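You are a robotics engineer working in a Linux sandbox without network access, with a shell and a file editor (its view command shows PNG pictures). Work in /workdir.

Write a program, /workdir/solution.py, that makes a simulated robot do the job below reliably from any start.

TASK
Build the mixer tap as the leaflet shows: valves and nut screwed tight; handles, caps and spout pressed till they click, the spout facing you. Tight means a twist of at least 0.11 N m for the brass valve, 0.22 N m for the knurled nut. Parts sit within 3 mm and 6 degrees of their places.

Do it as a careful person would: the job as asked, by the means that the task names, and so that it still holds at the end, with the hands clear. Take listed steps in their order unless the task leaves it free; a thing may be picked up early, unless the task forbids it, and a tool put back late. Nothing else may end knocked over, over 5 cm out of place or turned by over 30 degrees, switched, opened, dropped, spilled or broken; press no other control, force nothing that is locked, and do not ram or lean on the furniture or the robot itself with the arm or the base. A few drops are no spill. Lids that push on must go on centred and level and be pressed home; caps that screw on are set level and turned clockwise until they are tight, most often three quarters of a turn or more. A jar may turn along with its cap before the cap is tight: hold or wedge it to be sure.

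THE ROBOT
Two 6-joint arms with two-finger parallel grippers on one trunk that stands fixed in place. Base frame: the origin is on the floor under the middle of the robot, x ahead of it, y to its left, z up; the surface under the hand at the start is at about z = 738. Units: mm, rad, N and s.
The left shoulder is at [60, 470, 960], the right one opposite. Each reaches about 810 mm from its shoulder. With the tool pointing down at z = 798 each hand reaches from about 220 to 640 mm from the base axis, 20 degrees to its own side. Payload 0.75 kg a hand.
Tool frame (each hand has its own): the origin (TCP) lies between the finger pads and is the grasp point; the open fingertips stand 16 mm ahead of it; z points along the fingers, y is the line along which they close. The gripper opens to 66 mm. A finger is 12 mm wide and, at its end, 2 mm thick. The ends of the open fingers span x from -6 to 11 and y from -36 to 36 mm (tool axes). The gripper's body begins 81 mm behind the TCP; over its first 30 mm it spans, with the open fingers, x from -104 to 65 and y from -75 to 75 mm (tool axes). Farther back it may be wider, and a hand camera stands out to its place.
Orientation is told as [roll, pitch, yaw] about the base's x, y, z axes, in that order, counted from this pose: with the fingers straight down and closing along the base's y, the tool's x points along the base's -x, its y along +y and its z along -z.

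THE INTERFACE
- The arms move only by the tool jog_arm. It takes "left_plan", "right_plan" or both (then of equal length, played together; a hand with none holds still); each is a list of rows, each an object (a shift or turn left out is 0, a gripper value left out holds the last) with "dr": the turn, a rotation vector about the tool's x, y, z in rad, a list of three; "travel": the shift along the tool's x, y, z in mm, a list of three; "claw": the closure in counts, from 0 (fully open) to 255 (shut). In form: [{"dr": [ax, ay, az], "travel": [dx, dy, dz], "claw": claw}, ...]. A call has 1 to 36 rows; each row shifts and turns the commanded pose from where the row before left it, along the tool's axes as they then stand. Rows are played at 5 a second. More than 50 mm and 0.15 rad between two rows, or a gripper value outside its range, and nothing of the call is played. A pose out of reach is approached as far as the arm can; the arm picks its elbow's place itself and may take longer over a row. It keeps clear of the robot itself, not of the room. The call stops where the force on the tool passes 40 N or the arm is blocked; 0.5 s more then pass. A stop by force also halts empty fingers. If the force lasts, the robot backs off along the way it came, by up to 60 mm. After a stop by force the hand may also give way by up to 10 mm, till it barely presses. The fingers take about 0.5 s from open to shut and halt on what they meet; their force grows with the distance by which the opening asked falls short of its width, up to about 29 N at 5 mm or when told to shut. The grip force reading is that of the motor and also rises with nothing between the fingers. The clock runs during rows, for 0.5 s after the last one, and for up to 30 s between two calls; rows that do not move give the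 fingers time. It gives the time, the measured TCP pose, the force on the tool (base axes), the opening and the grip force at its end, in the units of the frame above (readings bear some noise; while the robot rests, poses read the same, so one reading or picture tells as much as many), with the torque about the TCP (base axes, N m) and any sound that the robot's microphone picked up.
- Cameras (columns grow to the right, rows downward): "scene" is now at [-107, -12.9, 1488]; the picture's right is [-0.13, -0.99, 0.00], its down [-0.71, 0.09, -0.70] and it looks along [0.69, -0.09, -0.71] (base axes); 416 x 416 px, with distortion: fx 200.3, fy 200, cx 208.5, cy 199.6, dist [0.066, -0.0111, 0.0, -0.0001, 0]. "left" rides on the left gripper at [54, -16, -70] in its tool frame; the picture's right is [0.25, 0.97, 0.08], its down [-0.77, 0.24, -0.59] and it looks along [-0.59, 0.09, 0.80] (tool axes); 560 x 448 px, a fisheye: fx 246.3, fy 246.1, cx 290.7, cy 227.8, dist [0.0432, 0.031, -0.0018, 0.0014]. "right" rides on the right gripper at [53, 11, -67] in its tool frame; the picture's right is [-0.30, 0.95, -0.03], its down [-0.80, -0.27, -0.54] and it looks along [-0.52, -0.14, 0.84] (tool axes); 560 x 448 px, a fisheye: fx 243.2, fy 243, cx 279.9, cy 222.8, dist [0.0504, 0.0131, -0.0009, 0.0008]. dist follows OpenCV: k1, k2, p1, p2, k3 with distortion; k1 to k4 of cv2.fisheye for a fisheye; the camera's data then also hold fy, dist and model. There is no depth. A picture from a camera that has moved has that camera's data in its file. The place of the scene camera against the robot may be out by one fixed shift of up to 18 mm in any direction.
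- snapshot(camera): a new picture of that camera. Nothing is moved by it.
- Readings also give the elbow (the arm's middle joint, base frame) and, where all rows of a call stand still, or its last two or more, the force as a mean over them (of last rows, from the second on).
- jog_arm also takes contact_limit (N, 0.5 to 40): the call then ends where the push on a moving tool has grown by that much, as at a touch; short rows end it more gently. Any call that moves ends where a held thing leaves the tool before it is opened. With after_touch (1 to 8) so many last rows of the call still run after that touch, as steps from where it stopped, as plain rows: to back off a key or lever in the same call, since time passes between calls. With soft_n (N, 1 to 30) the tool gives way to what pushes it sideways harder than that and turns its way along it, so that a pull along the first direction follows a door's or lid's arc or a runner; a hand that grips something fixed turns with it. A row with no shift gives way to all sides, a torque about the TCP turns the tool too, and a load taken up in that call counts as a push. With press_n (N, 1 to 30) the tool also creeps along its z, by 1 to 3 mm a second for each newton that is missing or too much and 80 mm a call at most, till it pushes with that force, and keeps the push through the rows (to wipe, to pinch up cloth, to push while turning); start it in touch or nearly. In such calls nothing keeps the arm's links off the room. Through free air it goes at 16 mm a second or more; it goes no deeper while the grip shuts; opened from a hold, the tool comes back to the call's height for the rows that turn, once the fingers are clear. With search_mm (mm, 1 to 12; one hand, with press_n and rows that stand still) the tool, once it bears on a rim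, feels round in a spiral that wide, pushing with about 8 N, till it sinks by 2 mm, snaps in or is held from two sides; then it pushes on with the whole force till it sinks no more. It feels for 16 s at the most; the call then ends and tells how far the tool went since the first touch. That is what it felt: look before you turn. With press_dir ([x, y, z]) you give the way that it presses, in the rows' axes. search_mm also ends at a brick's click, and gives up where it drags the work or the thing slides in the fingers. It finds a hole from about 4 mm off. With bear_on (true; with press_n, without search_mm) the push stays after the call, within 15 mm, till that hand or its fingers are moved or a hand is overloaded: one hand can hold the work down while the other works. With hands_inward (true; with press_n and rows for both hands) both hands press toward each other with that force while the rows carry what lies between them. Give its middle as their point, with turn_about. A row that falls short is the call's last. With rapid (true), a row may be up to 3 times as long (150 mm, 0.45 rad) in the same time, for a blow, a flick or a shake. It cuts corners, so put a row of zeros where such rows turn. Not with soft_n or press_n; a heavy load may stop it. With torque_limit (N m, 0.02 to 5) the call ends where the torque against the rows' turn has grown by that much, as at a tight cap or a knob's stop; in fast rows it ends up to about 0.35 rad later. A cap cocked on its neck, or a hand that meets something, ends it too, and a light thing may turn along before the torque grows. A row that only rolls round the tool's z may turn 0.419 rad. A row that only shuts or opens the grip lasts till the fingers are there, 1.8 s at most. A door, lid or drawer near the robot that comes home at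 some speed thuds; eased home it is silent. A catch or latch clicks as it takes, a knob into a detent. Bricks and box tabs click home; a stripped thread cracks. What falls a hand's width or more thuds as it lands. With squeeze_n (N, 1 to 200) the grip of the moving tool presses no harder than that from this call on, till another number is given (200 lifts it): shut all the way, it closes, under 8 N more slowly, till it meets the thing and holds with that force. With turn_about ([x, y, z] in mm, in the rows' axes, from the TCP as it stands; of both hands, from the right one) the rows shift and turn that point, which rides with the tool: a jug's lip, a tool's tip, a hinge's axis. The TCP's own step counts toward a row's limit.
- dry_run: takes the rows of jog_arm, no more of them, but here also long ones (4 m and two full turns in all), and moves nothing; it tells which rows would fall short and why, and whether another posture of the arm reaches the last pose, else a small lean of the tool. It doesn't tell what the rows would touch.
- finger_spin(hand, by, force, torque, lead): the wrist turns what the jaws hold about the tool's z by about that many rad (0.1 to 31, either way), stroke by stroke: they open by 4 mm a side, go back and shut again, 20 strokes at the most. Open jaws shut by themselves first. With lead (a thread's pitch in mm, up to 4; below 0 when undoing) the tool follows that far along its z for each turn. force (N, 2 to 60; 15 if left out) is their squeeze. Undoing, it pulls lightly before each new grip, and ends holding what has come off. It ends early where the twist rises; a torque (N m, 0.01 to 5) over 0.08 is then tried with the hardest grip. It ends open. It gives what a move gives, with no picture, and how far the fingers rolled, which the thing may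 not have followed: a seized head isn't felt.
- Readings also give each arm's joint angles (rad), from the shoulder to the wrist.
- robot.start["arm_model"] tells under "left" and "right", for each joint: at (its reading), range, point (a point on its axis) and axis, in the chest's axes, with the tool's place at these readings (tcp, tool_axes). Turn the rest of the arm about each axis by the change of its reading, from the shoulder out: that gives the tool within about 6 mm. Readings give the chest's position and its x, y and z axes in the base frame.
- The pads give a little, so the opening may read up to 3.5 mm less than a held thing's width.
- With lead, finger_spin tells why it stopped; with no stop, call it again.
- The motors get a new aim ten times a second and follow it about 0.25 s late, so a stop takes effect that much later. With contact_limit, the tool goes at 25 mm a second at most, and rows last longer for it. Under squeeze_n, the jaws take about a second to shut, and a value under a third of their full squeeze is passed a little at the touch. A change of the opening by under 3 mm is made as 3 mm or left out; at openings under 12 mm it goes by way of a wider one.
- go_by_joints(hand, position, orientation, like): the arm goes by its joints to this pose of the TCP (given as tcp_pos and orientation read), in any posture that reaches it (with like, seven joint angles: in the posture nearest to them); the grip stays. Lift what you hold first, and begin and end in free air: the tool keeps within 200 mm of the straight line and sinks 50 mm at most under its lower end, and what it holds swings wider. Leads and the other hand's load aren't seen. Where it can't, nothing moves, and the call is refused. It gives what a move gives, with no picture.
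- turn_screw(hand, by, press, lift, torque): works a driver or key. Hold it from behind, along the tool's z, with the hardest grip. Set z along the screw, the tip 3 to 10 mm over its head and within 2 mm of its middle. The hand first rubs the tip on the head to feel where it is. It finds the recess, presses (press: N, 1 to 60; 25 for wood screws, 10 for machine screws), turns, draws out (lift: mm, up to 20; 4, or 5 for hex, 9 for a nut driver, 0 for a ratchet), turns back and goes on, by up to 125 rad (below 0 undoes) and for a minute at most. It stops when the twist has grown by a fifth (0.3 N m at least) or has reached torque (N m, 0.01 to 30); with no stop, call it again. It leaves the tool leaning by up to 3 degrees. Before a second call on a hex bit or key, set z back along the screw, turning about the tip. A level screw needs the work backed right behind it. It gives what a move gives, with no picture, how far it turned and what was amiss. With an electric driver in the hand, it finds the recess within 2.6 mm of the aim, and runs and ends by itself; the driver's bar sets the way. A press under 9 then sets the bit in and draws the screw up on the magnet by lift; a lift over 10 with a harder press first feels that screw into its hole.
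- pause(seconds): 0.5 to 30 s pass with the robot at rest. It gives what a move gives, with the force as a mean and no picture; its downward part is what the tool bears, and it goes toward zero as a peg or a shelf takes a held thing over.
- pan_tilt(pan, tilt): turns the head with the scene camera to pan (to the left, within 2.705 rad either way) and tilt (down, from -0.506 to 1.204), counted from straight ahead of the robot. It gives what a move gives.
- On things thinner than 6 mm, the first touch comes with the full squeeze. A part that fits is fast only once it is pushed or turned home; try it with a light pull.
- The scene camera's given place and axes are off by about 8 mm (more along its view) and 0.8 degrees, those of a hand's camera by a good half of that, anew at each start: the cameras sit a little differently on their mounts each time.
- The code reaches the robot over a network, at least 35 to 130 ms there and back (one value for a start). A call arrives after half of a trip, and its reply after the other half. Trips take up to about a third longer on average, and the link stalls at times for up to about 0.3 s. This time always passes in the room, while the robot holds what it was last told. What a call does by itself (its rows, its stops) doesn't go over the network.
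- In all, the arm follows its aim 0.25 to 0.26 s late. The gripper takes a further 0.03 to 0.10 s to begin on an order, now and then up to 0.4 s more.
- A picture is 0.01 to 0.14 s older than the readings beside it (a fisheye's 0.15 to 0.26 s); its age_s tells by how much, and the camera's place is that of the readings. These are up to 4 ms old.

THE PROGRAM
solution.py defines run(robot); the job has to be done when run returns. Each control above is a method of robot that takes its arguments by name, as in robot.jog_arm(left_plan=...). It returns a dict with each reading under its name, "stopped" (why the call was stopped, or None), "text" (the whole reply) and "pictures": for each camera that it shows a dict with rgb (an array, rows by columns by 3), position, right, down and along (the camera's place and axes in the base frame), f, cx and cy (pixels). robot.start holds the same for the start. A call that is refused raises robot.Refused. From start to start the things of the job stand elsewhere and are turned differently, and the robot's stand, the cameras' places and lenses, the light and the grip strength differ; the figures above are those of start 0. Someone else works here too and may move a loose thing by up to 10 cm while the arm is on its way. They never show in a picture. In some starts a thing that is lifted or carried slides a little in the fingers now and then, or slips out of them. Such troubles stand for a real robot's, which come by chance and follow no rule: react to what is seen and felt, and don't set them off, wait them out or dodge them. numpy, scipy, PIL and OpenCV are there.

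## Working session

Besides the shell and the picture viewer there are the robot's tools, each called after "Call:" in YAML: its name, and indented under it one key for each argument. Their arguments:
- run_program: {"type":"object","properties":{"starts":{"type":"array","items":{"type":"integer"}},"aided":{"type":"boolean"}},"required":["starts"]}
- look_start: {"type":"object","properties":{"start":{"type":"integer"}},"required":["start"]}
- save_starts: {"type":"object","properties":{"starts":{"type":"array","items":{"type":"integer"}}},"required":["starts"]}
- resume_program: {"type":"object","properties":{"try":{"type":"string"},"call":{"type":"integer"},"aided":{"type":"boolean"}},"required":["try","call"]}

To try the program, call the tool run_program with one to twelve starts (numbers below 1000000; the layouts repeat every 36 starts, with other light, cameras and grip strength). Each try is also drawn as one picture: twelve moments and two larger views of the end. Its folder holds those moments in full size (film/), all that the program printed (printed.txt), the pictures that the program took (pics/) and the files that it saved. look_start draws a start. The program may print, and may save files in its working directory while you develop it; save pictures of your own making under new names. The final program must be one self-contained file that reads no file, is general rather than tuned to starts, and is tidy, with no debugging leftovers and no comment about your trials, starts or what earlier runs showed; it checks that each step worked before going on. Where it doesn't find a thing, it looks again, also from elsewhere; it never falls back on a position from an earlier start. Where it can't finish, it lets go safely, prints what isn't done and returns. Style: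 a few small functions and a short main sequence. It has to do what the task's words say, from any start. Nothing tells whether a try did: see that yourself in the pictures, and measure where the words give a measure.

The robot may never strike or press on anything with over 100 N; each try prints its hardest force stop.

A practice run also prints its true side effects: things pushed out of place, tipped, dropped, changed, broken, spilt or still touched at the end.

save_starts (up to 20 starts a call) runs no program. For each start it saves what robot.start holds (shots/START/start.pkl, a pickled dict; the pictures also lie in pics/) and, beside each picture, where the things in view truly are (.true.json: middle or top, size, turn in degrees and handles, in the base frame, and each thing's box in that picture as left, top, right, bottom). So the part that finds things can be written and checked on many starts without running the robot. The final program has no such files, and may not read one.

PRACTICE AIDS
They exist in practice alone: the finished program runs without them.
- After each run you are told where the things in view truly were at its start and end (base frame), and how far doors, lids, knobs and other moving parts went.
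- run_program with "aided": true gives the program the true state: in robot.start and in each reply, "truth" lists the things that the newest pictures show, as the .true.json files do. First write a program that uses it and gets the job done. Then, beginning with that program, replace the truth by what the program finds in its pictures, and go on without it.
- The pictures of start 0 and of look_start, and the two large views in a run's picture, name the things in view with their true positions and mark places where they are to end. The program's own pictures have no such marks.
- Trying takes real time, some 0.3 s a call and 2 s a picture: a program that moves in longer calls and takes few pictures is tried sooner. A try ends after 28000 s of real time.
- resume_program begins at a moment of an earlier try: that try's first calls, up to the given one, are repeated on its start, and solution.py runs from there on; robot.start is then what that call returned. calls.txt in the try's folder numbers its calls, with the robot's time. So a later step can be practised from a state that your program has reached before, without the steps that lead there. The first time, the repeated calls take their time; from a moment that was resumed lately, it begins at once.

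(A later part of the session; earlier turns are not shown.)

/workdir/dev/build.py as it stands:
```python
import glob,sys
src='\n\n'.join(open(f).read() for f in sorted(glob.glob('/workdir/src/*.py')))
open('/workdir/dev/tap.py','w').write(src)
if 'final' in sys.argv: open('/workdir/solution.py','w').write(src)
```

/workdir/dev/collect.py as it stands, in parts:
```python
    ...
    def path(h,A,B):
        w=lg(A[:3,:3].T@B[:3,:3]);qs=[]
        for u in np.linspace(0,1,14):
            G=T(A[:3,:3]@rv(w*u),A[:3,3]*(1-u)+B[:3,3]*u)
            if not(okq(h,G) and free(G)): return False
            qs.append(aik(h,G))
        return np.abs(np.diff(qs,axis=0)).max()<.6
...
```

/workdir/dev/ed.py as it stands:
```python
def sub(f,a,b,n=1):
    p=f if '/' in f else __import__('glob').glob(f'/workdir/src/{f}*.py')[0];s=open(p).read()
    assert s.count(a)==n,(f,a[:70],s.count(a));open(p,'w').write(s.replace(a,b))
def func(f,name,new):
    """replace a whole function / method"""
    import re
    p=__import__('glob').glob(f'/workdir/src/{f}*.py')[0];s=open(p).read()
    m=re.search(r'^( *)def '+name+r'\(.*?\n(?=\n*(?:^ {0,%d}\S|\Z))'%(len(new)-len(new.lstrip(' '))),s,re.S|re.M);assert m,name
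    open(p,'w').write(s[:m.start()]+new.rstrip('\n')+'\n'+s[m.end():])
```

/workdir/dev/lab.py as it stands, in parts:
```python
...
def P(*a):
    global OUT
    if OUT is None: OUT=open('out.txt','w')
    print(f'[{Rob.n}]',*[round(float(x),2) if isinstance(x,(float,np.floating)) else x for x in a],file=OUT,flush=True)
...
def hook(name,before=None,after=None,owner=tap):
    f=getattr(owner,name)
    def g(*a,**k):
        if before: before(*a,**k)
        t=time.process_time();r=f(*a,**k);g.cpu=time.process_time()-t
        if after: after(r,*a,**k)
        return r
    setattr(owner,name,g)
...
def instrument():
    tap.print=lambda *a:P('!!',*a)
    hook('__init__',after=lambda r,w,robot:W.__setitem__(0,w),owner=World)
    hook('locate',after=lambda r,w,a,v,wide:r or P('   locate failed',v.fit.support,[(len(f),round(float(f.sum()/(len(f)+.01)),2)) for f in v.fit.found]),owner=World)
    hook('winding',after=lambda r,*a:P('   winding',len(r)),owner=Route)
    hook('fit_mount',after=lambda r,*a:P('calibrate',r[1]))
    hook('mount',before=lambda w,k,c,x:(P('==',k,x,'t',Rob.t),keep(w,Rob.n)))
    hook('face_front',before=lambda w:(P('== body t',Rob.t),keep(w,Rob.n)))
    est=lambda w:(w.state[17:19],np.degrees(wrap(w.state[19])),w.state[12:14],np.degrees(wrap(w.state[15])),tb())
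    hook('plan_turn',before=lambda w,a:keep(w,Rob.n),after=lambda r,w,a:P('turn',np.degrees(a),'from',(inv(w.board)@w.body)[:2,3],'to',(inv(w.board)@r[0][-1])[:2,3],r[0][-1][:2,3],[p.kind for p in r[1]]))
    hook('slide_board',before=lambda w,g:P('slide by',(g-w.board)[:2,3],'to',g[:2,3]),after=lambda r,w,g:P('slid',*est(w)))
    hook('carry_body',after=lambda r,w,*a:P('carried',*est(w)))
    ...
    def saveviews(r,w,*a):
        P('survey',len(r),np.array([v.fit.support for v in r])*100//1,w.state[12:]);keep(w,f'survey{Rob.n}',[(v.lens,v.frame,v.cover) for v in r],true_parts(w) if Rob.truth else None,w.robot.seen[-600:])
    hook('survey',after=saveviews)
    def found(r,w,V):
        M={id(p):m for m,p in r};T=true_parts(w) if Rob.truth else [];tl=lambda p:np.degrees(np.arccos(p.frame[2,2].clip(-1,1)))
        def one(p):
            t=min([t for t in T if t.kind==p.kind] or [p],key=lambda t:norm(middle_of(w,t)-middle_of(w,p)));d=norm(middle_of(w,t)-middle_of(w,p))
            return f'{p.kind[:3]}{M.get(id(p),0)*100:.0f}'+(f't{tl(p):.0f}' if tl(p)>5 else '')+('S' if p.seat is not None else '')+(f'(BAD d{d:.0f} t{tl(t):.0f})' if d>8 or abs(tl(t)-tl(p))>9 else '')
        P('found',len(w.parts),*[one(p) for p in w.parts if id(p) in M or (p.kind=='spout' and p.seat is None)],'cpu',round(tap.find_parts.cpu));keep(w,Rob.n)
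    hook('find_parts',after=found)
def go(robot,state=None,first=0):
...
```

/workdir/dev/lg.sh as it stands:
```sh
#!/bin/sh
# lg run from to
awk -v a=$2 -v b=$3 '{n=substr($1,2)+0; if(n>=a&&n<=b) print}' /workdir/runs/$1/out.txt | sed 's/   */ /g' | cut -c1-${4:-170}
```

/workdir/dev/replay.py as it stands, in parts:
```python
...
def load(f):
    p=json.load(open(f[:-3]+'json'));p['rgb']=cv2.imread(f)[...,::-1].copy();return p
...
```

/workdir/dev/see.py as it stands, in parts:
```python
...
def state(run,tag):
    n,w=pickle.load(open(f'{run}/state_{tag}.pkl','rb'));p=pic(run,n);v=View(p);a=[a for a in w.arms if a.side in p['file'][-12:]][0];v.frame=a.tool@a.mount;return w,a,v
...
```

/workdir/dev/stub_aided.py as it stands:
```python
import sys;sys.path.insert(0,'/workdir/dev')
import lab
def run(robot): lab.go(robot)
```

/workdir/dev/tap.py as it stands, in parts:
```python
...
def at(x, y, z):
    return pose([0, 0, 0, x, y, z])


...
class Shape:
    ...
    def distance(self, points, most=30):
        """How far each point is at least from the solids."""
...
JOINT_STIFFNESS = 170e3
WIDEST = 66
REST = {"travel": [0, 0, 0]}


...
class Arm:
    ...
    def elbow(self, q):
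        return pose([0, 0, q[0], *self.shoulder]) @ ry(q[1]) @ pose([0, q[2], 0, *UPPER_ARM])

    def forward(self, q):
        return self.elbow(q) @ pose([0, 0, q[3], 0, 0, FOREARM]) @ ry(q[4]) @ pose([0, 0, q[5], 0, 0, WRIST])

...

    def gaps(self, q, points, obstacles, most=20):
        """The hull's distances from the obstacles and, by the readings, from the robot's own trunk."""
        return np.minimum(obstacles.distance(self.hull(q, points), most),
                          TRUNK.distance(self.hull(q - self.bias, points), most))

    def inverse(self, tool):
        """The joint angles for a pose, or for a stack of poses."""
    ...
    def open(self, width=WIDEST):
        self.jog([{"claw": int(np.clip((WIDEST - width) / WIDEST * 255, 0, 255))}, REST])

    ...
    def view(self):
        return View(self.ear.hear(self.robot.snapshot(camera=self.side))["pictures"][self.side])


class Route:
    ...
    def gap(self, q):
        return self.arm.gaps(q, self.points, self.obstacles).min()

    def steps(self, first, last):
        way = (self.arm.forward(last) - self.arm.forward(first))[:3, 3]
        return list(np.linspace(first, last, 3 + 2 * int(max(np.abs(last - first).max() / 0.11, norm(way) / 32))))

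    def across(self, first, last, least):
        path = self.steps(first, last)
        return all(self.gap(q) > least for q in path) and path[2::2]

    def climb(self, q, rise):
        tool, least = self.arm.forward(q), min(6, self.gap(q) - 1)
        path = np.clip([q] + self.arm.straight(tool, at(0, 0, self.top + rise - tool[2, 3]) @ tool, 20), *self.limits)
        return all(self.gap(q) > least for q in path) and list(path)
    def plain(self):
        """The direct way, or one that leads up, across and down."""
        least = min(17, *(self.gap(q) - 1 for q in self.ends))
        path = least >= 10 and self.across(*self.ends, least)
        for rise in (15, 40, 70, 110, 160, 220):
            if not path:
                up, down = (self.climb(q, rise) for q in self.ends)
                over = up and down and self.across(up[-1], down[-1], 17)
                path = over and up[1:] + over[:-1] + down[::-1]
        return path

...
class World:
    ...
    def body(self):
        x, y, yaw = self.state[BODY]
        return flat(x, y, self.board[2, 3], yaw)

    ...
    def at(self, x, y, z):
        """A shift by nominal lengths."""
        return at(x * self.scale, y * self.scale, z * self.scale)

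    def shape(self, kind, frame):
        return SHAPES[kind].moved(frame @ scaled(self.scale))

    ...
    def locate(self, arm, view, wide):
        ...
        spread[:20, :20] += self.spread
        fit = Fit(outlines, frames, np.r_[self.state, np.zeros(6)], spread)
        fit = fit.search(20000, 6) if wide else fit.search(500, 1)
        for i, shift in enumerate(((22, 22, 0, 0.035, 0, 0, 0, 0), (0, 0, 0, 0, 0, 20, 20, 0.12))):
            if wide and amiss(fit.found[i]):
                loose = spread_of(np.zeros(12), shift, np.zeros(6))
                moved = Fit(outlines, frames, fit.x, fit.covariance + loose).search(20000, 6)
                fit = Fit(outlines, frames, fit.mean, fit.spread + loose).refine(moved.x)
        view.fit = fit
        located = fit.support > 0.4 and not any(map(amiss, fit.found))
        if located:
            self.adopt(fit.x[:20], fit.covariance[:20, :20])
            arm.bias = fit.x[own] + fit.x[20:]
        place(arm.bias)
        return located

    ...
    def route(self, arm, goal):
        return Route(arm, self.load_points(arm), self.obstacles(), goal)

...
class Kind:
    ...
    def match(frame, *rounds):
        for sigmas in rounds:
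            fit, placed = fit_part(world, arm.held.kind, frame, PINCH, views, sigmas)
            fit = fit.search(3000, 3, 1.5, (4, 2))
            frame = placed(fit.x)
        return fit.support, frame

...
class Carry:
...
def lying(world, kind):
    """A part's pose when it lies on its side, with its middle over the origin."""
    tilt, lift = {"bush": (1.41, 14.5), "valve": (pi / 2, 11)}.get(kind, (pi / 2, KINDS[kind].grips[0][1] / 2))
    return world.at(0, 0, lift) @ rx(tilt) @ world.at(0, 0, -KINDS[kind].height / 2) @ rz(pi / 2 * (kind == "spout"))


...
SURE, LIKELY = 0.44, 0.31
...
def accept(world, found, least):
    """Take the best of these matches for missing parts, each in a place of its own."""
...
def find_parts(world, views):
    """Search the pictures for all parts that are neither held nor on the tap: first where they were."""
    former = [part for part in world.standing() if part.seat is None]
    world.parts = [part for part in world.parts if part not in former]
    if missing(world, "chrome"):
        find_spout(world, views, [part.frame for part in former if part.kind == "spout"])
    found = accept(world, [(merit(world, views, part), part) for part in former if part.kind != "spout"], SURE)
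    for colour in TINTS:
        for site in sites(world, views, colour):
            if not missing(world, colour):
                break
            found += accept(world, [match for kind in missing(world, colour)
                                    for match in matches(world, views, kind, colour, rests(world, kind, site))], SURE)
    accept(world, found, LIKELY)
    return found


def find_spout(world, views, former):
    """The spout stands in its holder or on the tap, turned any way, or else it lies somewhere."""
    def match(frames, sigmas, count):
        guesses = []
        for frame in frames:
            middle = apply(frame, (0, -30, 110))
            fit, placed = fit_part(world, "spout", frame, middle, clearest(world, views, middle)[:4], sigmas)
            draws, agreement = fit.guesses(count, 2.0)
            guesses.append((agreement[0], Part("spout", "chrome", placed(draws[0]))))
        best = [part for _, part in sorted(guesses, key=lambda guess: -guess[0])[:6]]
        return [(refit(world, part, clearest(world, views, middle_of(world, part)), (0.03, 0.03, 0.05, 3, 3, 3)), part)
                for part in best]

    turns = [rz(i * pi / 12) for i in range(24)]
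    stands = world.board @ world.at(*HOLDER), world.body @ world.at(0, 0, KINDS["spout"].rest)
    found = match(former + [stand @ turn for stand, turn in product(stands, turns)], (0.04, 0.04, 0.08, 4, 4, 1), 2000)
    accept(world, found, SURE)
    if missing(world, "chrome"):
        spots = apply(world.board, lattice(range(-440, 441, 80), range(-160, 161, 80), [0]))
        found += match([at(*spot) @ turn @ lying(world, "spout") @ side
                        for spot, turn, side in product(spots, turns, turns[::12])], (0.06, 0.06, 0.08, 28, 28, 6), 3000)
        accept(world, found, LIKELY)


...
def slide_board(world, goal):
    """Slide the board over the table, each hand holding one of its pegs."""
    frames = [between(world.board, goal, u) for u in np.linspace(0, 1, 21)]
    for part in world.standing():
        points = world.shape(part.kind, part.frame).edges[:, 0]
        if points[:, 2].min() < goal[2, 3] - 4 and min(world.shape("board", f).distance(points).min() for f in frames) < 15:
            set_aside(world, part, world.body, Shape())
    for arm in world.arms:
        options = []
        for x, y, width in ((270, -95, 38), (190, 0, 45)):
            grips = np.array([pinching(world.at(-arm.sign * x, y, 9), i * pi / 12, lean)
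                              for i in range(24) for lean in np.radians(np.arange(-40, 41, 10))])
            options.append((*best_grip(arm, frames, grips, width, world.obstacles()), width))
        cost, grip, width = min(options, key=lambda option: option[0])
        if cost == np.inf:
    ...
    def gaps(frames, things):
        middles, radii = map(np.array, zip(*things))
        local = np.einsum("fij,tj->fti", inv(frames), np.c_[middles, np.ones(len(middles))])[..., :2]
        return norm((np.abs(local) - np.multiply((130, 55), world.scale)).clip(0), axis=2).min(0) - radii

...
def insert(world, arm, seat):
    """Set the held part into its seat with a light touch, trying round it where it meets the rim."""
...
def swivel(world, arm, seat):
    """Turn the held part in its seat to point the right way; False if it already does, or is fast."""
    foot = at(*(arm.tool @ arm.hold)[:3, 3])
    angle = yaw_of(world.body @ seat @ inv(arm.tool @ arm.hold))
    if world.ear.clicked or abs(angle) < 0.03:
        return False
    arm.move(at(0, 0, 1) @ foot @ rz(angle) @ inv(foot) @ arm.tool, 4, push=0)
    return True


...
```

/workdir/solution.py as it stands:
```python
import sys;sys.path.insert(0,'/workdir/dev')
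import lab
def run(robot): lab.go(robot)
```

```bash
cd /workdir; dev/lg.sh 043_start131 520 577; dev/lg.sh 043_start131 609 671; dev/lg.sh 043_start131 700 774; echo; dev/lg.sh 043_start117 845 900
```

```text
[520] refit 0.55 nut [-0.2 0.1 70.1] y-45 t0.3 T[ 0. 0. 71.2] y61 t0
[520] level -1.46 True
[520] == handle -80 t 1149.6
[520] pick left cost 0.02 leans 0 0 handle [-415.9 14.7 -12.6] y135 t0.0 T[-416.9 13.6 -12.4] y46 t0
[524] refit 0.64 handle [-416.7 14.4 -12.4] y136 t0.8 T[-416.9 13.6 -12.4] y46 t0
[526] refit 0.63 handle [-416.5 14.4 -12.4] y135 t0.9 T[-416.9 13.6 -12.4] y46 t0
[531] shut 22.6 32.5 [-0.2 0.2 3.3]
[532] got -0.58 [ 0.7 -0.7 0.9 -0.2 -0.1 0.3]
[534] hold 0.62 [ 3.3 -0.1 29.1] handle [-79.1 3.5 141.9] y89 t0.8 T[-78.3 4.4 140.3] y0 t1
[536] hold 0.62 [ 3.3 -0. 29. ] handle [-77. 7.3 113.7] y90 t1.0 T[-77. 7.5 112.5] y2 t1
[545] lower 17.03 of 15.45 [ 4.1 -5. -0.2] handle [-79.5 0.9 106.6] y90 t0.0 T[-79.5 1.4 105.2] y1 t0
[547] hold 0.62 [ 3.4 -0.1 28.9] handle [-74.4 4.5 143. ] y90 t0.7 T[-74.1 5.2 141.3] y1 t1
[549] hold 0.62 [ 3.3 -0.1 29. ] handle [-76.8 2.7 113.8] y90 t0.7 T[-76.3 3.3 112.5] y1 t0
[558] lower 20.52 of 15.45 [-3.9 5.9 -0.7] handle [-77.2 1.6 110.2] y90 t0.9 T[-77.4 2.3 109.4] y2 t0
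[560] hold 0.62 [ 3.3 -0.1 29. ] handle [-73.1 4.5 143.1] y90 t1.6 T[-73.1 5.1 141.3] y2 t1
[562] hold 0.63 [ 3.3 -0.1 29. ] handle [-78. 0.7 116.5] y90 t0.7 T[-77.5 1.3 115.6] y2 t0
[572] >> jog_arm heard: snap
[574] lower -0.25 of 15.45 [ 1.4 -2.8 13.3] handle [-79.8 -0.9 88.7] y90 t0.3 T[-79.6 0.4 87.7] y1 t0
[574] push True [ 1.4 -2.8 13.3] handle [-79.8 -0.9 88.7] y90 t0.3 T[-79.6 0.4 87.7] y1 t0
[609] == cap -80 t 1330.5
[609] pick left cost 0.13 leans 0 0 cap [-260.5 -91.4 8. ] y77 t0.0 T[-259.9 -93.5 7.2] y44 t0
[613] refit 0.74 cap [-262.4 -95. 8.1] y77 t0.5 T[-259.9 -93.5 7.2] y44 t0
[618] refit 0.74 cap [-263.3 -95.7 8.2] y77 t0.6 T[-259.9 -93.5 7.2] y44 t0
[627] shut 18.8 32.6 [ 1.1 -1.2 3.9]
[628] got -1.09 [ 0.3 -0.3 -0.6 0.1 0. 0. ]
[630] hold 0.71 [ 1.7 -0.1 23.7] cap [-69.4 0.4 144.1] y75 t0.5 T[-69.2 1.7 142.4] y42 t1
[632] hold 0.76 [ 1.8 -0.1 23.6] cap [-76.3 5.7 119.2] y76 t0.7 T[-75.1 6.3 117.6] y43 t1
[639] lower 4.63 of 3.09 [ 6.9 -9.3 4.7] cap [-77.9 1.6 114.6] y75 t0.5 T[-76.4 2.2 112.5] y42 t0
[641] hold 0.73 [ 1.6 -0.1 23.7] cap [-71. 5.4 152.4] y75 t2.0 T[-69.8 7. 150.6] y42 t1
[643] hold 0.76 [ 1.7 -0.1 23.6] cap [-75.2 3.1 123.9] y75 t0.9 T[-74.2 4.2 122.8] y42 t0
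[650] lower 3.22 of 3.09 [ 5.4 -7. 8. ] cap [-79. -0.2 113.1] y75 t0.3 T[-78.6 0.3 111.4] y42 t1
[652] hold 0.69 [ 1.7 -0.2 23.6] cap [-74.9 2.4 145.3] y75 t1.1 T[-74.2 3.1 143.4] y42 t0
[654] hold 0.74 [ 1.7 -0.2 23.6] cap [-77. 1.6 125.8] y75 t1.1 T[-76.3 3.3 124.8] y42 t1
[663] lower 0.61 of 3.09 [ 2. -2.8 5.8] cap [-79. 0.3 110.4] y75 t0.4 T[-80.7 -0.6 109.4] y41 t1
[668] >> jog_arm heard: snap
[668] push True [ 10.6 -14.4 19.9] cap [-79.1 0.1 109.6] y75 t0.6 T[-80.7 -0.6 109.4] y41 t0
[668] relax from [ 10.6 -14.4 19.9] 0.01 18.8
[700] == spout 0 t 1532.6
[700] pick right cost 2.05 leans 13 10 spout [355.1 22.8 1.7] y0 t3.1 T[355.8 -29. -3.1] y1 t3
[703] refit 0.54 spout [354.1 20.5 1.6] y2 t2.4 T[355.8 -29. -3.1] y1 t3
[705] refit 0.52 spout [356.1 20.5 1.4] y1 t2.2 T[355.8 -29. -3.1] y1 t3
[708] shut 17.4 32.9 [-0.1 1.3 5.1]
[709] got -0.18 [-0.1 0.1 0.4 0. 0. 0. ]
[713] hold 0.53 [-17.1 -1.8 125.1] spout [ -4.1 -3. 128.7] y-2 t0.9 T[ -2.4 -48.4 126.9] y-1 t2
[716] hold 0.53 [-17.2 -1.7 125.3] spout [ 1.1 -3.7 98.9] y-0 t0.6 T[ 1.8 -47.7 99. ] y1 t1
[722] lower 23.0 of 25.6 [-0.1 -0.3 8.3] spout [-0.8 1.5 93.3] y-0 t0.5 T[ 1. -44.5 93.9] y1 t2
[725] hold 0.53 [-17.4 -0.4 124.3] spout [ 0.8 -0.3 121.7] y0 t0.5 T[ 1. -44.5 120.7] y1 t2
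[728] hold 0.53 [-17.2 -0.3 124.4] spout [ -0.1 -0.2 103.1] y0 t0.2 T[ 1. -45.6 102.1] y1 t1
[735] lower 23.83 of 25.6 [-5.3 -7.4 5.5] spout [-0.6 -0.2 94.2] y-0 t0.2 T[ -0.1 -45.5 92.9] y1 t2
[738] hold 0.52 [-16.4 -0.8 124.5] spout [ 0.5 -0.8 120.9] y-0 t0.5 T[ 0.9 -46.6 119.7] y0 t2
[741] hold 0.53 [-16.4 -0.8 124.7] spout [ 0.3 -0.6 102.9] y0 t0.2 T[ 1. -45.6 102.1] y1 t1
[747] lower 23.42 of 25.6 [-5.3 -6.5 7.4] spout [ 0.9 0.3 93.8] y0 t0.5 T[ 2. -45.6 93.9] y1 t1
[750] hold 0.51 [-16.3 -0.8 123.8] spout [ 2.6 -1.9 122.4] y0 t0.4 T[ 2.9 -46.7 120.7] y1 t2
[753] hold 0.53 [-13.7 0.8 124.3] spout [ 1. 1.9 102.4] y0 t1.0 T[ -0. -44.5 102.1] y1 t1
[762] lower -1.55 of 25.6 [ 1.8 4.2 14. ] spout [-0.5 3. 67.9] y0 t0.5 T[ -0. -44.5 69.1] y1 t2
[764] hold 0.51 [-16.7 0.8 122.6] spout [-1.1 -0.3 69.6] y1 t0.8 T[ -0. -44.5 69.1] y1 t2
[767] >> jog_arm heard: snap
[767] push True [ 2.1 4. 20.7] spout [-0.3 -2. 64.5] y1 t0.9 T[ 0.9 -46.6 68.1] y1 t0
[767] relax from [ 2.1 4. 20.7] 0.0 17.4
[774] END t 1687.1 cpu 134.94

[849] lower -0.94 of 24.62 [ 0.5 -0.4 13. ] spout [-0.6 1.5 68.5] y0 t0.4 T[ 0.5 -46.4 70.1] y1 t1
[851] hold 0.57 [ -0.8 -0.1 121.9] spout [-0.4 -0.8 69.3] y0 t0.8 T[ -0.5 -46.4 70.1] y1 t1
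[857] push False [-1.1 0.1 22.1] spout [ 1. -4.4 61.3] y0 t1.7 T[ 0.6 -47.5 69. ] y1 t0
[857] relax from [-1.1 0.1 22.1] 0.02 16.3
[860] hold 0.58 [ 2.7 -1.2 115.2] spout [-0.2 -0.5 68.8] y0 t0.4 T[ 0.6 -47.5 70.1] y1 t0
[870] refit 0.61 spout [ 0.4 -0.4 66.6] y2 t0.6 T[ 0.6 -48.6 69. ] y2 t1
[870] level -1.93 False
[871] winding 74
[879] shut 16.3 33.0 [ 5.3 2.6 -0.9]
[885] >> jog_arm heard: snap
[885] push True [-2.6 -2.5 21.5] spout [ 0.4 0.4 66.9] y2 t0.3 T[ 2.7 -47.4 69. ] y4 t0
[885] relax from [-2.6 -2.5 21.5] -0.02 16.3
[888] >> jog_arm right hand out of reach, approached as far as the arm can: row 10 (row 10: joint 5 at its end (1 is at the shoulder); short by 6.0 mm and 0.0 rad)
[888] slide by [ 69.8 200.7] to [467.6 -33.5]
```

```bash
cd /workdir; export OMP_NUM_THREADS=1 OPENBLAS_NUM_THREADS=1; grep -n "slid\|carried" runs/043_start129/out.txt | cut -c1-200; cat > tmp/r.py <<'E'
import sys;sys.path.insert(0,'/workdir/dev')
from see import *
n,w=pickle.load(open('runs/043_start129/state_674.pkl','rb'));a=w.arms[0];sp=[p for p in w.parts if p.kind=='spout'][0]
print(w.state[12:],[x.from_home for x in w.arms],a.bias,a.trim)
n,w2=pickle.load(open('runs/043_start129/state_738.pkl','rb'));a.hold=w2.arms[0].hold;a.held=sp;a.width=17.6
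T=at(0,0,40)@sp.frame@inv(a.hold);a.angles=a.inverse(T)-a.bias
goal=at(0,0,61)@w.body@w.at(0,0,69.5)@inv(a.hold)
r=w.route(a,goal);p=r.plain()
for q in [a.joints]+p:
    F=a.forward(q)@a.hold;print(q-a.bias,F[:3,3],round(r.gap(q),1),a.elbow(q)[:3,3])
E
python tmp/r.py; sed -n 676,682p runs/043_start129/calls.txt; ls runs/043_start129/film
```

```text
6:[70] slide by [-97.6 161.5] to [436.  188.3]
9:[98] slid [418.2 206.3] -3.52 [440.9 178.9] -90.03 [([415.0, 207.0], -4.0, 0), ([439.0, 181.0], -90.0, 0)]
27:[126] carried [427.5 190.1] -89.79 [440.2 180.8] -90.01 [([425.0, 191.0], -89.0, 0), ([439.0, 181.0], -90.0, 0)]
268:[765] slide by [  91.7 -154. ] to [533.6  26.8]
272:[793] slid [520.   48.7] -90.4 [533.   35.5] -91.39 [([518.0, 48.0], -91.0, 0), ([532.0, 37.0], -91.0, 0)]
[440.68 180.72 750.54  -1.58   0.99 425.51 194.25  -1.56] [np.float64(642.8551466943527), np.float64(2.603318006625627)] [-0.03 -0.   -0.    0.06 -0.02 -0.04] [[-0.   -0.    0.   -0.    0.    0.01]
 [-0.    0.   -0.   -0.   -0.    0.  ]]
[-0.95  0.97  0.73 -0.32  0.58 -2.71] [ 459.67 -161.15  792.17] 11.6 [ 218.26  237.23 1079.66]
[-0.9   0.89  0.84 -0.38  0.59 -2.62] [ 473.12 -129.11  802.49] 20.0 [ 223.23  253.78 1101.95]
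[-0.85  0.81  0.94 -0.44  0.61 -2.53] [483.19 -96.29 812.7 ] 20.0 [ 225.84  271.58 1123.32]
[-0.8   0.73  1.05 -0.5   0.62 -2.44] [489.9  -63.12 822.65] 20.0 [ 225.96  290.32 1143.62]
[-0.75  0.65  1.16 -0.57  0.64 -2.35] [493.32 -29.98 832.2 ] 20.0 [ 223.52  309.67 1162.74]
[-0.7   0.57  1.26 -0.63  0.65 -2.26] [493.57   2.75 841.22] 20.0 [ 218.49  329.31 1180.53]
[-0.65  0.49  1.37 -0.69  0.67 -2.17] [490.82  34.69 849.58] 20.0 [ 210.86  348.88 1196.89]
[-0.6   0.41  1.47 -0.75  0.68 -2.08] [485.28  65.53 857.17] 20.0 [ 200.71  368.07 1211.71]
[-0.55  0.33  1.58 -0.81  0.7  -1.99] [477.19  94.97 863.87] 20.0 [ 188.12  386.54 1224.89]
[-0.5   0.25  1.69 -0.87  0.71 -1.9 ] [466.84 122.75 869.61] 14.9 [ 173.22  403.99 1236.35]
[-0.45  0.17  1.79 -0.94  0.73 -1.81] [454.54 148.65 874.3 ] 20.0 [ 156.2   420.12 1246.01]
[-0.4   0.09  1.9  -1.    0.74 -1.72] [440.65 172.52 877.86] 20.0 [ 137.27  434.68 1253.81]
[-0.35  0.01  2.   -1.06  0.76 -1.63] [425.51 194.25 880.24] 20.0 [ 116.68  447.41 1259.71]
676 1384.7 s jog_arm
677 1386.1 s jog_arm
678 1388.5 s jog_arm
679 1391.5 s jog_arm
680 1392.2 s jog_arm
681 1394.5 s jog_arm
682 1395.2 s go_by_joints
00_0s.png
01_36s.png
02_98s.png
03_174s.png
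04_243s.png
05_385s.png
06_551s.png
07_844s.png
08_989s.png
09_1165s.png
10_1439s.png
11_1624s.png
```

```bash
cd /workdir; cat src/b_shapes.py; cat tmp/off.py; awk 'length>120{print FILENAME": "FNR": "length}' src/*.py
```

```text
# ---------------------------------------------------------------- shapes

class Shape:
    """Convex solids and samples of their edges.

    A solid is (planes, middle, radius). A sample is a point, a tangent and two normals: it is
    part of the outline unless both normals face the eye or both face away.
    """

    def __init__(self, edges=(), solids=()):
        self.edges = np.reshape(edges, (-1, 4, 3))
        self.solids = list(solids)

    def __add__(self, other):
        return Shape(np.vstack([self.edges, other.edges]), self.solids + other.solids)

    def moved(self, frame):
        scale, back = norm(frame[:3, 0]), inv(frame)
        edges = self.edges @ frame[:3, :3].T
        edges[:, 0] += frame[:3, 3]
        return Shape(edges, [(planes @ back * scale, apply(frame, middle), radius * scale)
                             for planes, middle, radius in self.solids])

    def hides(self, points, eye):
        hidden = np.zeros(len(points), bool)
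        length = norm(eye - points, axis=1)
        ray = (eye - points) / length[:, None]
        for planes, middle, radius in self.solids:
            off = eye - middle
            near = np.flatnonzero(off @ off - (ray @ off) ** 2 < radius ** 2)
            if len(near):
                rate = ray[near] @ planes[:, :3].T + 1e-9
                cut = -(points[near] @ planes[:, :3].T + planes[:, 3] + 0.2) / rate
                leave = np.where(rate > 0, cut, length[near, None]).min(1)
                hidden[near] |= np.where(rate < 0, cut, 0).max(1) < leave
        return hidden

    def outline(self, eye):
        facing = ((eye - self.edges[:, :1]) * self.edges[:, 2:]).sum(2)
        edges = self.edges[facing.prod(1) <= 0]
        return edges[~self.hides(edges[:, 0], eye)]

    def distance(self, points, most=30):
        """How far each point is at least from the solids."""
        gap = np.full(len(points), float(most))
        low, high = points.min(0), points.max(0)
        for planes, middle, radius in self.solids:
            if norm(middle - middle.clip(low, high)) < radius + most:
                near = ((points - middle) ** 2).sum(1) < (radius + most) ** 2
                outside = (points[near] @ planes[:, :3].T + planes[:, 3]).max(1)
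                gap[near] = np.minimum(gap[near], outside)
        return gap


def solid(corners):
    corners = np.array(corners, float)
    middle = (corners.min(0) + corners.max(0)) / 2
    planes = np.unique(ConvexHull(corners).equations.round(4), axis=0)
    return Shape(solids=[(planes, middle, norm(corners - middle, axis=1).max())])


def line(start, end, step=4):
    way = np.subtract(end, start)
    count = max(1, int(norm(way) / step))
    return Shape([[start + way * (i + 0.5) / count, way / norm(way), 0 * way, 0 * way]
                  for i in range(count)])


def join(shapes):
    return sum(shapes, Shape())


def loop(corners, z, step=5):
    return join(line((*a, z), (*b, z), step) for a, b in zip(corners, np.roll(corners, 1, 0)))


def oblong(x, y, half_x, half_y):
    return np.array([(-1, -1), (1, -1), (1, 1), (-1, 1)]) * (half_x, half_y) + (x, y)


def slab(corners, low, high, step):
    return solid([(*c, z) for c in corners for z in (low, high)]) + loop(corners, high, step)


def prism(corners, low, high, step):
    uprights = join(line((*c, low), (*c, high)) for c in corners)
    return slab(corners, low, high, step) + loop(corners, low, step) + uprights


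def around(count, radius=1.0, z=0.0, phase=0.0):
    angle = np.arange(count) * 2 * pi / count + phase
    return np.c_[radius * np.cos(angle), radius * np.sin(angle), np.full(count, z)]


def rim(radius, z):
    count = int(np.clip(2.4 * radius, 14, 40))
    none = around(count, 0)
    return Shape(np.stack([around(count, radius, z), around(count, phase=pi / 2), none, none], 1))


def turned(profile, step=3.5):
    """A convex solid of revolution with its side lines, from pairs of radius and height."""
    points, samples = np.array([(radius, 0, z) for radius, z in profile], float), []
    normals = np.cross((0, 1, 0), np.diff(points, axis=0))
    for start, end, normal in zip(points, points[1:], normals):
        samples += [(point, way, apply(rz(-pi / 32), normal), apply(rz(pi / 32), normal))
                    for point, way, _, _ in line(start, end, step).edges]
    samples += [(point, (0, 1, 0), *pair) for point, *pair in zip(points[1:], normals, normals[1:])]
    return (join(Shape(samples).moved(rz(i * pi / 16)) for i in range(32))
            + solid(np.vstack([around(20, radius, z) for radius, z in profile])))


def barrel(radius, low, high):
    return turned([(radius, low), (radius, high)])


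def sleeve(radius, bore, low, high):
    return barrel(radius, low, high) + rim(radius, high) + rim(bore, high)


def board_shape():
    socket = sleeve(16.8, 10.1, 0, 13.5)
    cap_seat = barrel(13.2, 0, 12.2) + rim(13.2, 12.2)
    ring_seat = Shape(solids=barrel(17, 0, 8).solids)
    fixtures = [(socket, -190, 0), (socket, 190, 0), (cap_seat, -270, -95), (cap_seat, 270, -95),
                (ring_seat, -190, -95), (ring_seat, 190, -95),
                (barrel(8.6, 0, 14) + rim(8.6, 14), -275, -10),
                (barrel(16.8, 0, 30) + rim(16.8, 0) + rim(16.8, 30), 345, 20)]
    plate = oblong(0, 0, 390, 150)
    return (slab(plate, -12, 0, 12) + loop(plate, -12, 12)
            + join(shape.moved(at(x, y, 0)) for shape, x, y in fixtures))


def body_shape():
    deck = np.vstack([around(16, 27, phase=-pi / 2)[:9, :2] + (83, 0),
                      [(-100, 27), (-107, 24), (-110, 17), (-110, -17), (-107, -24), (-100, -27)]])
    ends = join(sleeve(13.3, 9.9, 50, 61).moved(at(x, 0, 0)) + loop(oblong(x, -42, 25, 9), 24.8)
                for x in (-80, 80))
    return (prism(oblong(0, 0, 129.8, 54.8), 0.2, 24.3, 7) + slab(deck, 24, 48.7, 8)
            + sleeve(16, 13.2, 50, 84.6) + ends)


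def handle_shape():
    spoke = turned([(3.2, 12), (3.2, 18)], 2) + turned([(3.2, 18), (4.8, 23), (4.8, 25.7), (2.5, 27.6)], 1.5)
    return (sleeve(12, 6.9, 0, 25) + rim(12, 0)
            + join(spoke.moved(rz(i * pi / 2) @ at(0, 0, 14.3) @ ry(pi / 2)) for i in range(4)))


def spout_shape():
    bend = join(barrel(9.1, -7.5, 7.5).moved(at(0, -48, 129.5) @ rx(a) @ at(0, 48, 0))
                for a in (np.arange(10) + 0.5) * pi / 10)
    outlet = barrel(11, 105.5, 122) + rim(11, 105.5) + rim(11, 122) + barrel(9.1, 122, 129.5)
    return (barrel(9.2, 0, 28.5) + rim(9.2, 0) + barrel(13, 28.5, 31.7) + rim(13, 31.7) + rim(9.4, 31.8)
            + barrel(9.1, 31.7, 129.5) + bend + outlet.moved(at(0, -96, 0)))


SHAPES = {
    "board": board_shape(),
    "body": body_shape(),
    "ring": barrel(22.7, 0, 7) + rim(22.7, 0) + rim(22.7, 7) + rim(21.3, 9) + rim(14, 9),
    "valve": (barrel(8.9, 0, 11) + rim(8.7, 0) + prism(around(6, 12.5)[:, :2], 11, 25.5, 3.5)
              + barrel(7.9, 26, 31) + rim(7.9, 31) + barrel(3.9, 31, 54) + rim(3.7, 54)),
    "cover": barrel(18.4, 0, 25) + rim(18.5, 0) + rim(18.4, 25) + rim(15.3, 28) + rim(4.5, 28),
    "bush": (barrel(12.4, 0, 20) + rim(12.4, 0) + rim(9.7, 0) + rim(16, 20)
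             + sleeve(16, 9.7, 20, 28)),
    "nut": barrel(21.3, 0, 22) + rim(21.3, 0) + rim(17, 0) + rim(19.7, 24.5) + rim(10.5, 24.5),
    "handle": handle_shape(),
    "cap": barrel(6, 0, 4.3) + rim(6, 0) + barrel(10.3, 4.3, 12.5) + rim(10.3, 4.3) + rim(10.3, 12.5),
    "spout": spout_shape(),
}

# One finger in the tool frame, with y counted from its pad: two solids and its sharpest edges.
FINGER = [[(8.5, 0, 16), (8.5, 1.8, 16), (-1, 0, 16), (-1, 1.8, 16),
           (-27, 7, -54), (22, 7, -54), (20, 27, -41), (-22, 27, -41)],
          [(16, 19, -23), (18, 33, -28), (22, 42, -42), (24, 42, -85), (24, 7, -85),
           (-30, 7, -85), (-30, 42, -85), (-27, 7, -50), (-22, 40, -42), (-17, 19, -23)]]
FINGER_SOLID = join(solid(corners) for corners in FINGER)
FINGER_BACK = line((8.7, 2.6, 14), (17.1, 20.5, -27))
FINGER_PAD = line((7.5, 0.1, 15.9), (0, -0.2, 15.1), 1.8) + line((-1.6, 0, 14), (-26.1, 6.9, -53.9))


def finger_frames(width):
    return [np.diag([1.0, side, 1, 1]) @ at(0, width / 2, 0) for side in (-1, 1)]
import sys,time;sys.path[:0]=['/workdir/dev','/workdir/tmp']
from lab import *
from layouts import things
class R:
    def __init__(s,k): s.start=pickle.load(open(f'/workdir/shots/{k}/start.pkl','rb'));s.seen=things(k)
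def fake(k):
    r=R(k);w=World(r);b=[t for t in r.seen if t['name']=='tap parts board'][0];o=[t for t in r.seen if t['name']=='tap body'][0];s=b['size'][0]/780
    w.state[12:]=*b['centre'][:2],b['foot_top_z'][0]+12*s,np.radians(b['yaw']),s,*o['centre'][:2],np.radians(o['yaw']);w.parts=true_parts(w);w.berth=w.board
    for a in w.arms: a.angles=a.aim=a.inverse(a.home)
    return w
class V: located=True
def follow(a,path,push=None):
    z=a.tool[2,3];a.angles=a.aim=np.array(path[-1])
    if push and push<0: a.angles=a.aim=a.inverse(at(0,0,z-a.tool[2,3])@a.tool)
    if (np.abs(np.diff(path,axis=0))>.6).any(): LOG.append('JUMP')
Arm.follow=follow;tap.watch=lambda *a:None;Arm.jog=lambda *a,**k:None;Arm.anchor=lambda a:None;World.look=lambda *a,**k:V;tap.refit=lambda *a:1;tap.refit_hold=lambda *a:1
Arm.open=lambda a,w=66:setattr(a,'width',min(w,66));Arm.shut=lambda a:setattr(a,'width',getattr(a,'next',50))
hook('pick',before=lambda w,c:(setattr(c.arm,'next',c.width-1),LOG.append(f'{c.part.kind[:2]}{c.arm.side[0].upper()}{lean(c.part.frame@c.grip)}/{lean(c.frame@c.grip)}')))
def ra(a,path,push): follow(a,path)
Arm.rows_along=ra;R.jog_arm=lambda *a,**k:None;rd=Arm.read;Arm.read=lambda a,r:r and rd(a,r)
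hook('slide_board',after=lambda r,w,g:LOG.append(f'SL{(inv(w.berth)@g)[:2,3].round().astype(int).tolist()}'.replace(' ','')));hook('carry_body',before=lambda w,f:LOG.append(f'T{np.degrees(yaw_of(inv(f[0])@f[-1])):.0f}m{norm((f[0]-f[-1])[:2,3]):.0f}r{reach_to(w,f[:,:3,3]).min(0).max():.0f}'))
hook('winding',after=lambda r,*a:LOG.append(f'W{len(r)}'),owner=Route)
hook('swing_spout',after=lambda *a:LOG.append('SW'));hook('put_down',after=lambda *a:LOG.append('>'))
def dump(w,k,kind,e):
    os.chdir('/workdir/tmp/fail');keep(w,f'{k}_{kind}',str(e),traceback.format_exc())
def one(k):
    global LOG;LOG=[];w=fake(k);t=time.process_time()
    try: tap.face_front(w);LOG.append(f'yaw{np.degrees(w.state[19]):.0f}');abs(wrap(w.state[19]+pi/2))>.25 and dump(w,k,'yaw','')
    except Failed as e: LOG.append(f'FAIL({e})');dump(w,k,'body',e)
    for kind,colour,x in STEPS:
        os.chdir("/workdir/tmp/st");keep(w,f"{k}_{kind}_{x}")
        try:
            a,seat=tap.fetch(w,kind,colour,x);p=a.held;insert(w,a,seat);release(w,a);p.seat=seat@w.at(0,0,KINDS[kind].level-KINDS[kind].rest);p.frame=w.body@p.seat
        except Failed as e:
            LOG.append(f'FAIL({kind} {str(e)[-14:]}'+''.join(f' @{(inv(w.body)@p.frame)[:2,3].round()} d{min(norm((p.frame[:3,3]-a.shoulder)[:2]) for a in w.arms):.0f}' for p in w.parts if p.kind==kind and p.seat is None)+')')
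            dump(w,k,kind,e)
            for a in w.arms: a.held=None;a.angles=a.inverse(a.home)
    try: tap.put_back(w)
    except Failed as e: LOG.append(f'FAIL({e})');dump(w,k,'back',e)
    return f'{k} '+' '.join(l.replace('0/0','') if l[3:]=='0/0' else l for l in LOG)+f' {time.process_time()-t:.0f}s'
if __name__=='__main__':
    os.system('rm -rf /workdir/tmp/fail;mkdir /workdir/tmp/fail')
    from multiprocessing import Pool
    for l in Pool(2).imap(one,[int(a) for a in sys.argv[1:]] or range(36)): print(l,flush=True)
    import see,glob
    F=sorted(glob.glob('/workdir/tmp/fail/*'));F and see.grid([see.top(pickle.load(open(f,'rb'))[1],f[24:-4]+' '+pickle.load(open(f,'rb'))[2]) for f in F[:15]],3)
src/g2_search.py: 173: 121
src/h_body.py: 76: 124
```

```bash
cd /workdir; export OMP_NUM_THREADS=1 OPENBLAS_NUM_THREADS=1; python - <<'E'
import sys;sys.path.insert(0,'dev')
from ed import *
sub('d','''        return self.arm.gaps(q, self.points, self.obstacles).min()
''','''        return self.arm.gaps(q, self.points, self.obstacles, ROOM + 2).min()
''')
sub('d','def gaps(self, q, points, obstacles, most=20):','def gaps(self, q, points, obstacles, most):')
sub('d','''    def across(self, first, last, least):
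        path = self.steps(first, last)
        return all(self.gap(q) > least for q in path) and path[2::2]
''','''    def across(self, first, last, least):
        """The way on which all joints move evenly, if it has the more room the farther it is from its ends."""
        path = self.steps(first, last)
        more = 2 * np.arange(len(path)) - 3
        rooms = np.minimum(self.gap(first) + more, self.gap(last) + more[::-1]).clip(least, ROOM)
        return all(self.gap(q) > room for q, room in zip(path, rooms)) and path[2::2]
''')
sub('d','''        least = min(17, *(self.gap(q) - 1 for q in self.ends))
        path = least >= 10 and self.across(*self.ends, least)
''','''        path = self.across(*self.ends, 10)
''')
sub('d','WIDEST = 66\n','WIDEST = 66\nROOM = 26\n')
sub('e','        view.fit = fit\n','')
sub('g2','''    accept(world, found, LIKELY)
    return found
''','''    accept(world, found, LIKELY)
''')
sub('g2','''        found += match([at(*spot) @ turn @ lying(world, "spout") @ side
                        for spot, turn, side in product(spots, turns, turns[::12])], (0.06, 0.06, 0.08, 28, 28, 6), 3000)
        accept(world, found, LIKELY)
''','''        frames = [at(*spot) @ turn @ lying(world, "spout") @ side
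                  for spot, turn, side in product(spots, turns, turns[::12])]
        accept(world, found + match(frames, (0.06, 0.06, 0.08, 28, 28, 6), 3000), LIKELY)
''')
sub('h','''        if points[:, 2].min() < goal[2, 3] - 4 and min(world.shape("board", f).distance(points).min() for f in frames) < 15:
''','''        on_table = points[:, 2].min() < goal[2, 3] - 4
        if on_table and min(world.shape("board", frame).distance(points).min() for frame in frames) < 15:
''')
L='/workdir/dev/lab.py'
sub(L,"r or P('   locate failed',v.fit.support,[(len(f),round(float(f.sum()/(len(f)+.01)),2)) for f in v.fit.found])","r or P('   locate failed')")
sub(L,"np.array([v.fit.support for v in r])*100//1,","")
sub(L,"M={id(p):m for m,p in r};","M=MERIT;")
sub(L,"    hook('find_parts',after=found)","    MERIT={};hook('accept',before=lambda w,f,l:MERIT.update({id(p):m for m,p in f}))\n    hook('find_parts',after=found)")
E
python dev/build.py; timeout 570 python tmp/off.py > tmp/off.txt 2>&1; grep -c . tmp/off.txt; grep -E "FAIL| W[0-9]|JUMP|Error" tmp/off.txt | cut -c1-330
```

```text
31
AttributeError: type object 'V' has no attribute 'lens'
AttributeError: type object 'V' has no attribute 'lens'
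```

```bash
cd /workdir; export OMP_NUM_THREADS=1 OPENBLAS_NUM_THREADS=1; sed -i 's/tap.watch=lambda \*a:None;/tap.watch=tap.beside_fingers=lambda *a:None;/' tmp/off.py; python tmp/off.py > tmp/off.txt 2>&1; grep -c . tmp/off.txt; grep -E "FAIL| W[0-9]|JUMP|Error" tmp/off.txt | cut -c1-330
```

```text
Still running in the background as job /tmp/bash_jobs.1000/3650baf23c6a (pid 10703).
```

```bash
cd /workdir; cat /tmp/bash_jobs.1000/3650baf23c6a/stdout; head -5 tmp/off.txt | cut -c1-300
```

```text
36
8 SW vaR8/20 > SL[-50,-80] yaw-87 riL riR vaR50/40 vaL > vaL50/40 coR10/10 coL30/30 buL20/20 nuL10/10 haR10/10 haR caL caR spR3/0 W54 SL[0,0] 69s
17 haL > coL10/20 > SL[-160,-90] haL > T-138m11r477 T-16m0r477 yaw-90 riL riL vaL40/50 vaR10/10 W78 W87 > vaL40/50 SW coL coL10/10 buL nuL haL haL caL caL spL28/30 W74 SL[0,0] 48s
18 nuL10/10 > SL[-150,-60] yaw-97 riL riR vaR > vaR50/40 FAIL(valve ve is in sight) coL coR buL10/10 nuR10/10 haL haR caL caR20/20 spR3/0 W74 SL[0,0] 25s
21 SL[-160,-100] T-86m22r454 yaw-90 riL riL vaL30/60 vaL40/20 > vaL50/40 coL coL buL nuL haL haR10/10 W102 > haL caL caL20/20 spL51/50 SL[0,0] 40s
31 SL[80,-90] T104m4r429 nuL > SL[-60,-90] yaw-90 riL riR vaL > vaL50/40 vaR40/40 > vaL40/50 coL10/10 coR buL20/20 nuL20/20 haL haR caL caR20/20 spR3/0 W88 SL[0,0] 56s
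0 SL[120,-50] T17m3r425 yaw-90 riR riR vaR30/60 vaR10/10 > vaR50/40 coR10/10 coR buR30/30 nuL > nuR30/30 haR haR20/20 caR10/10 caR20/20 spR13/10 SL[0,0] 36s
1 SL[30,-40] T138m15r433 SL[-50,-90] yaw-94 riL riR vaL30/60 vaR10/10 > vaR50/40 coL coR10/10 buL20/20 nuL20/20 haL haR10/10 caL caR20/20 spR3/0 SL[0,0] 38s
2 haL > coR23/10 > SL[170,-100] vaR > T50m15r433 yaw-90 riR riR vaR50/40 vaR30/60 coR coR10/10 buR20/20 nuR10/10 haR haR caR caR20/20 spR3/0 SL[0,0] 39s
3 vaR10/10 > coR10/10 > T100m106r491 SL[-70,0] yaw-90 riL riR vaR40/50 vaL > vaL40/50 coL10/10 coR buL20/20 nuL20/20 haL haR10/10 caL caR20/20 spR13/10 SL[0,0] 53s
4 haL > SL[20,-40] yaw-84 riR riR vaR40/50 vaR30/60 coR10/10 coR20/20 buR30/30 nuL40/40 haR10/10 haR20/20 caR20/20 caR20/20 spR13/10 SL[0,0] 14s
```

```bash
cd /workdir; python - <<'E'
import sys;sys.path.insert(0,'dev')
from ed import *
sub('i','abs(angle) < 0.03:','abs(angle) < 0.022:')
E
python dev/build.py; cp dev/stub_aided.py solution.py
```

```text
(no output)
```

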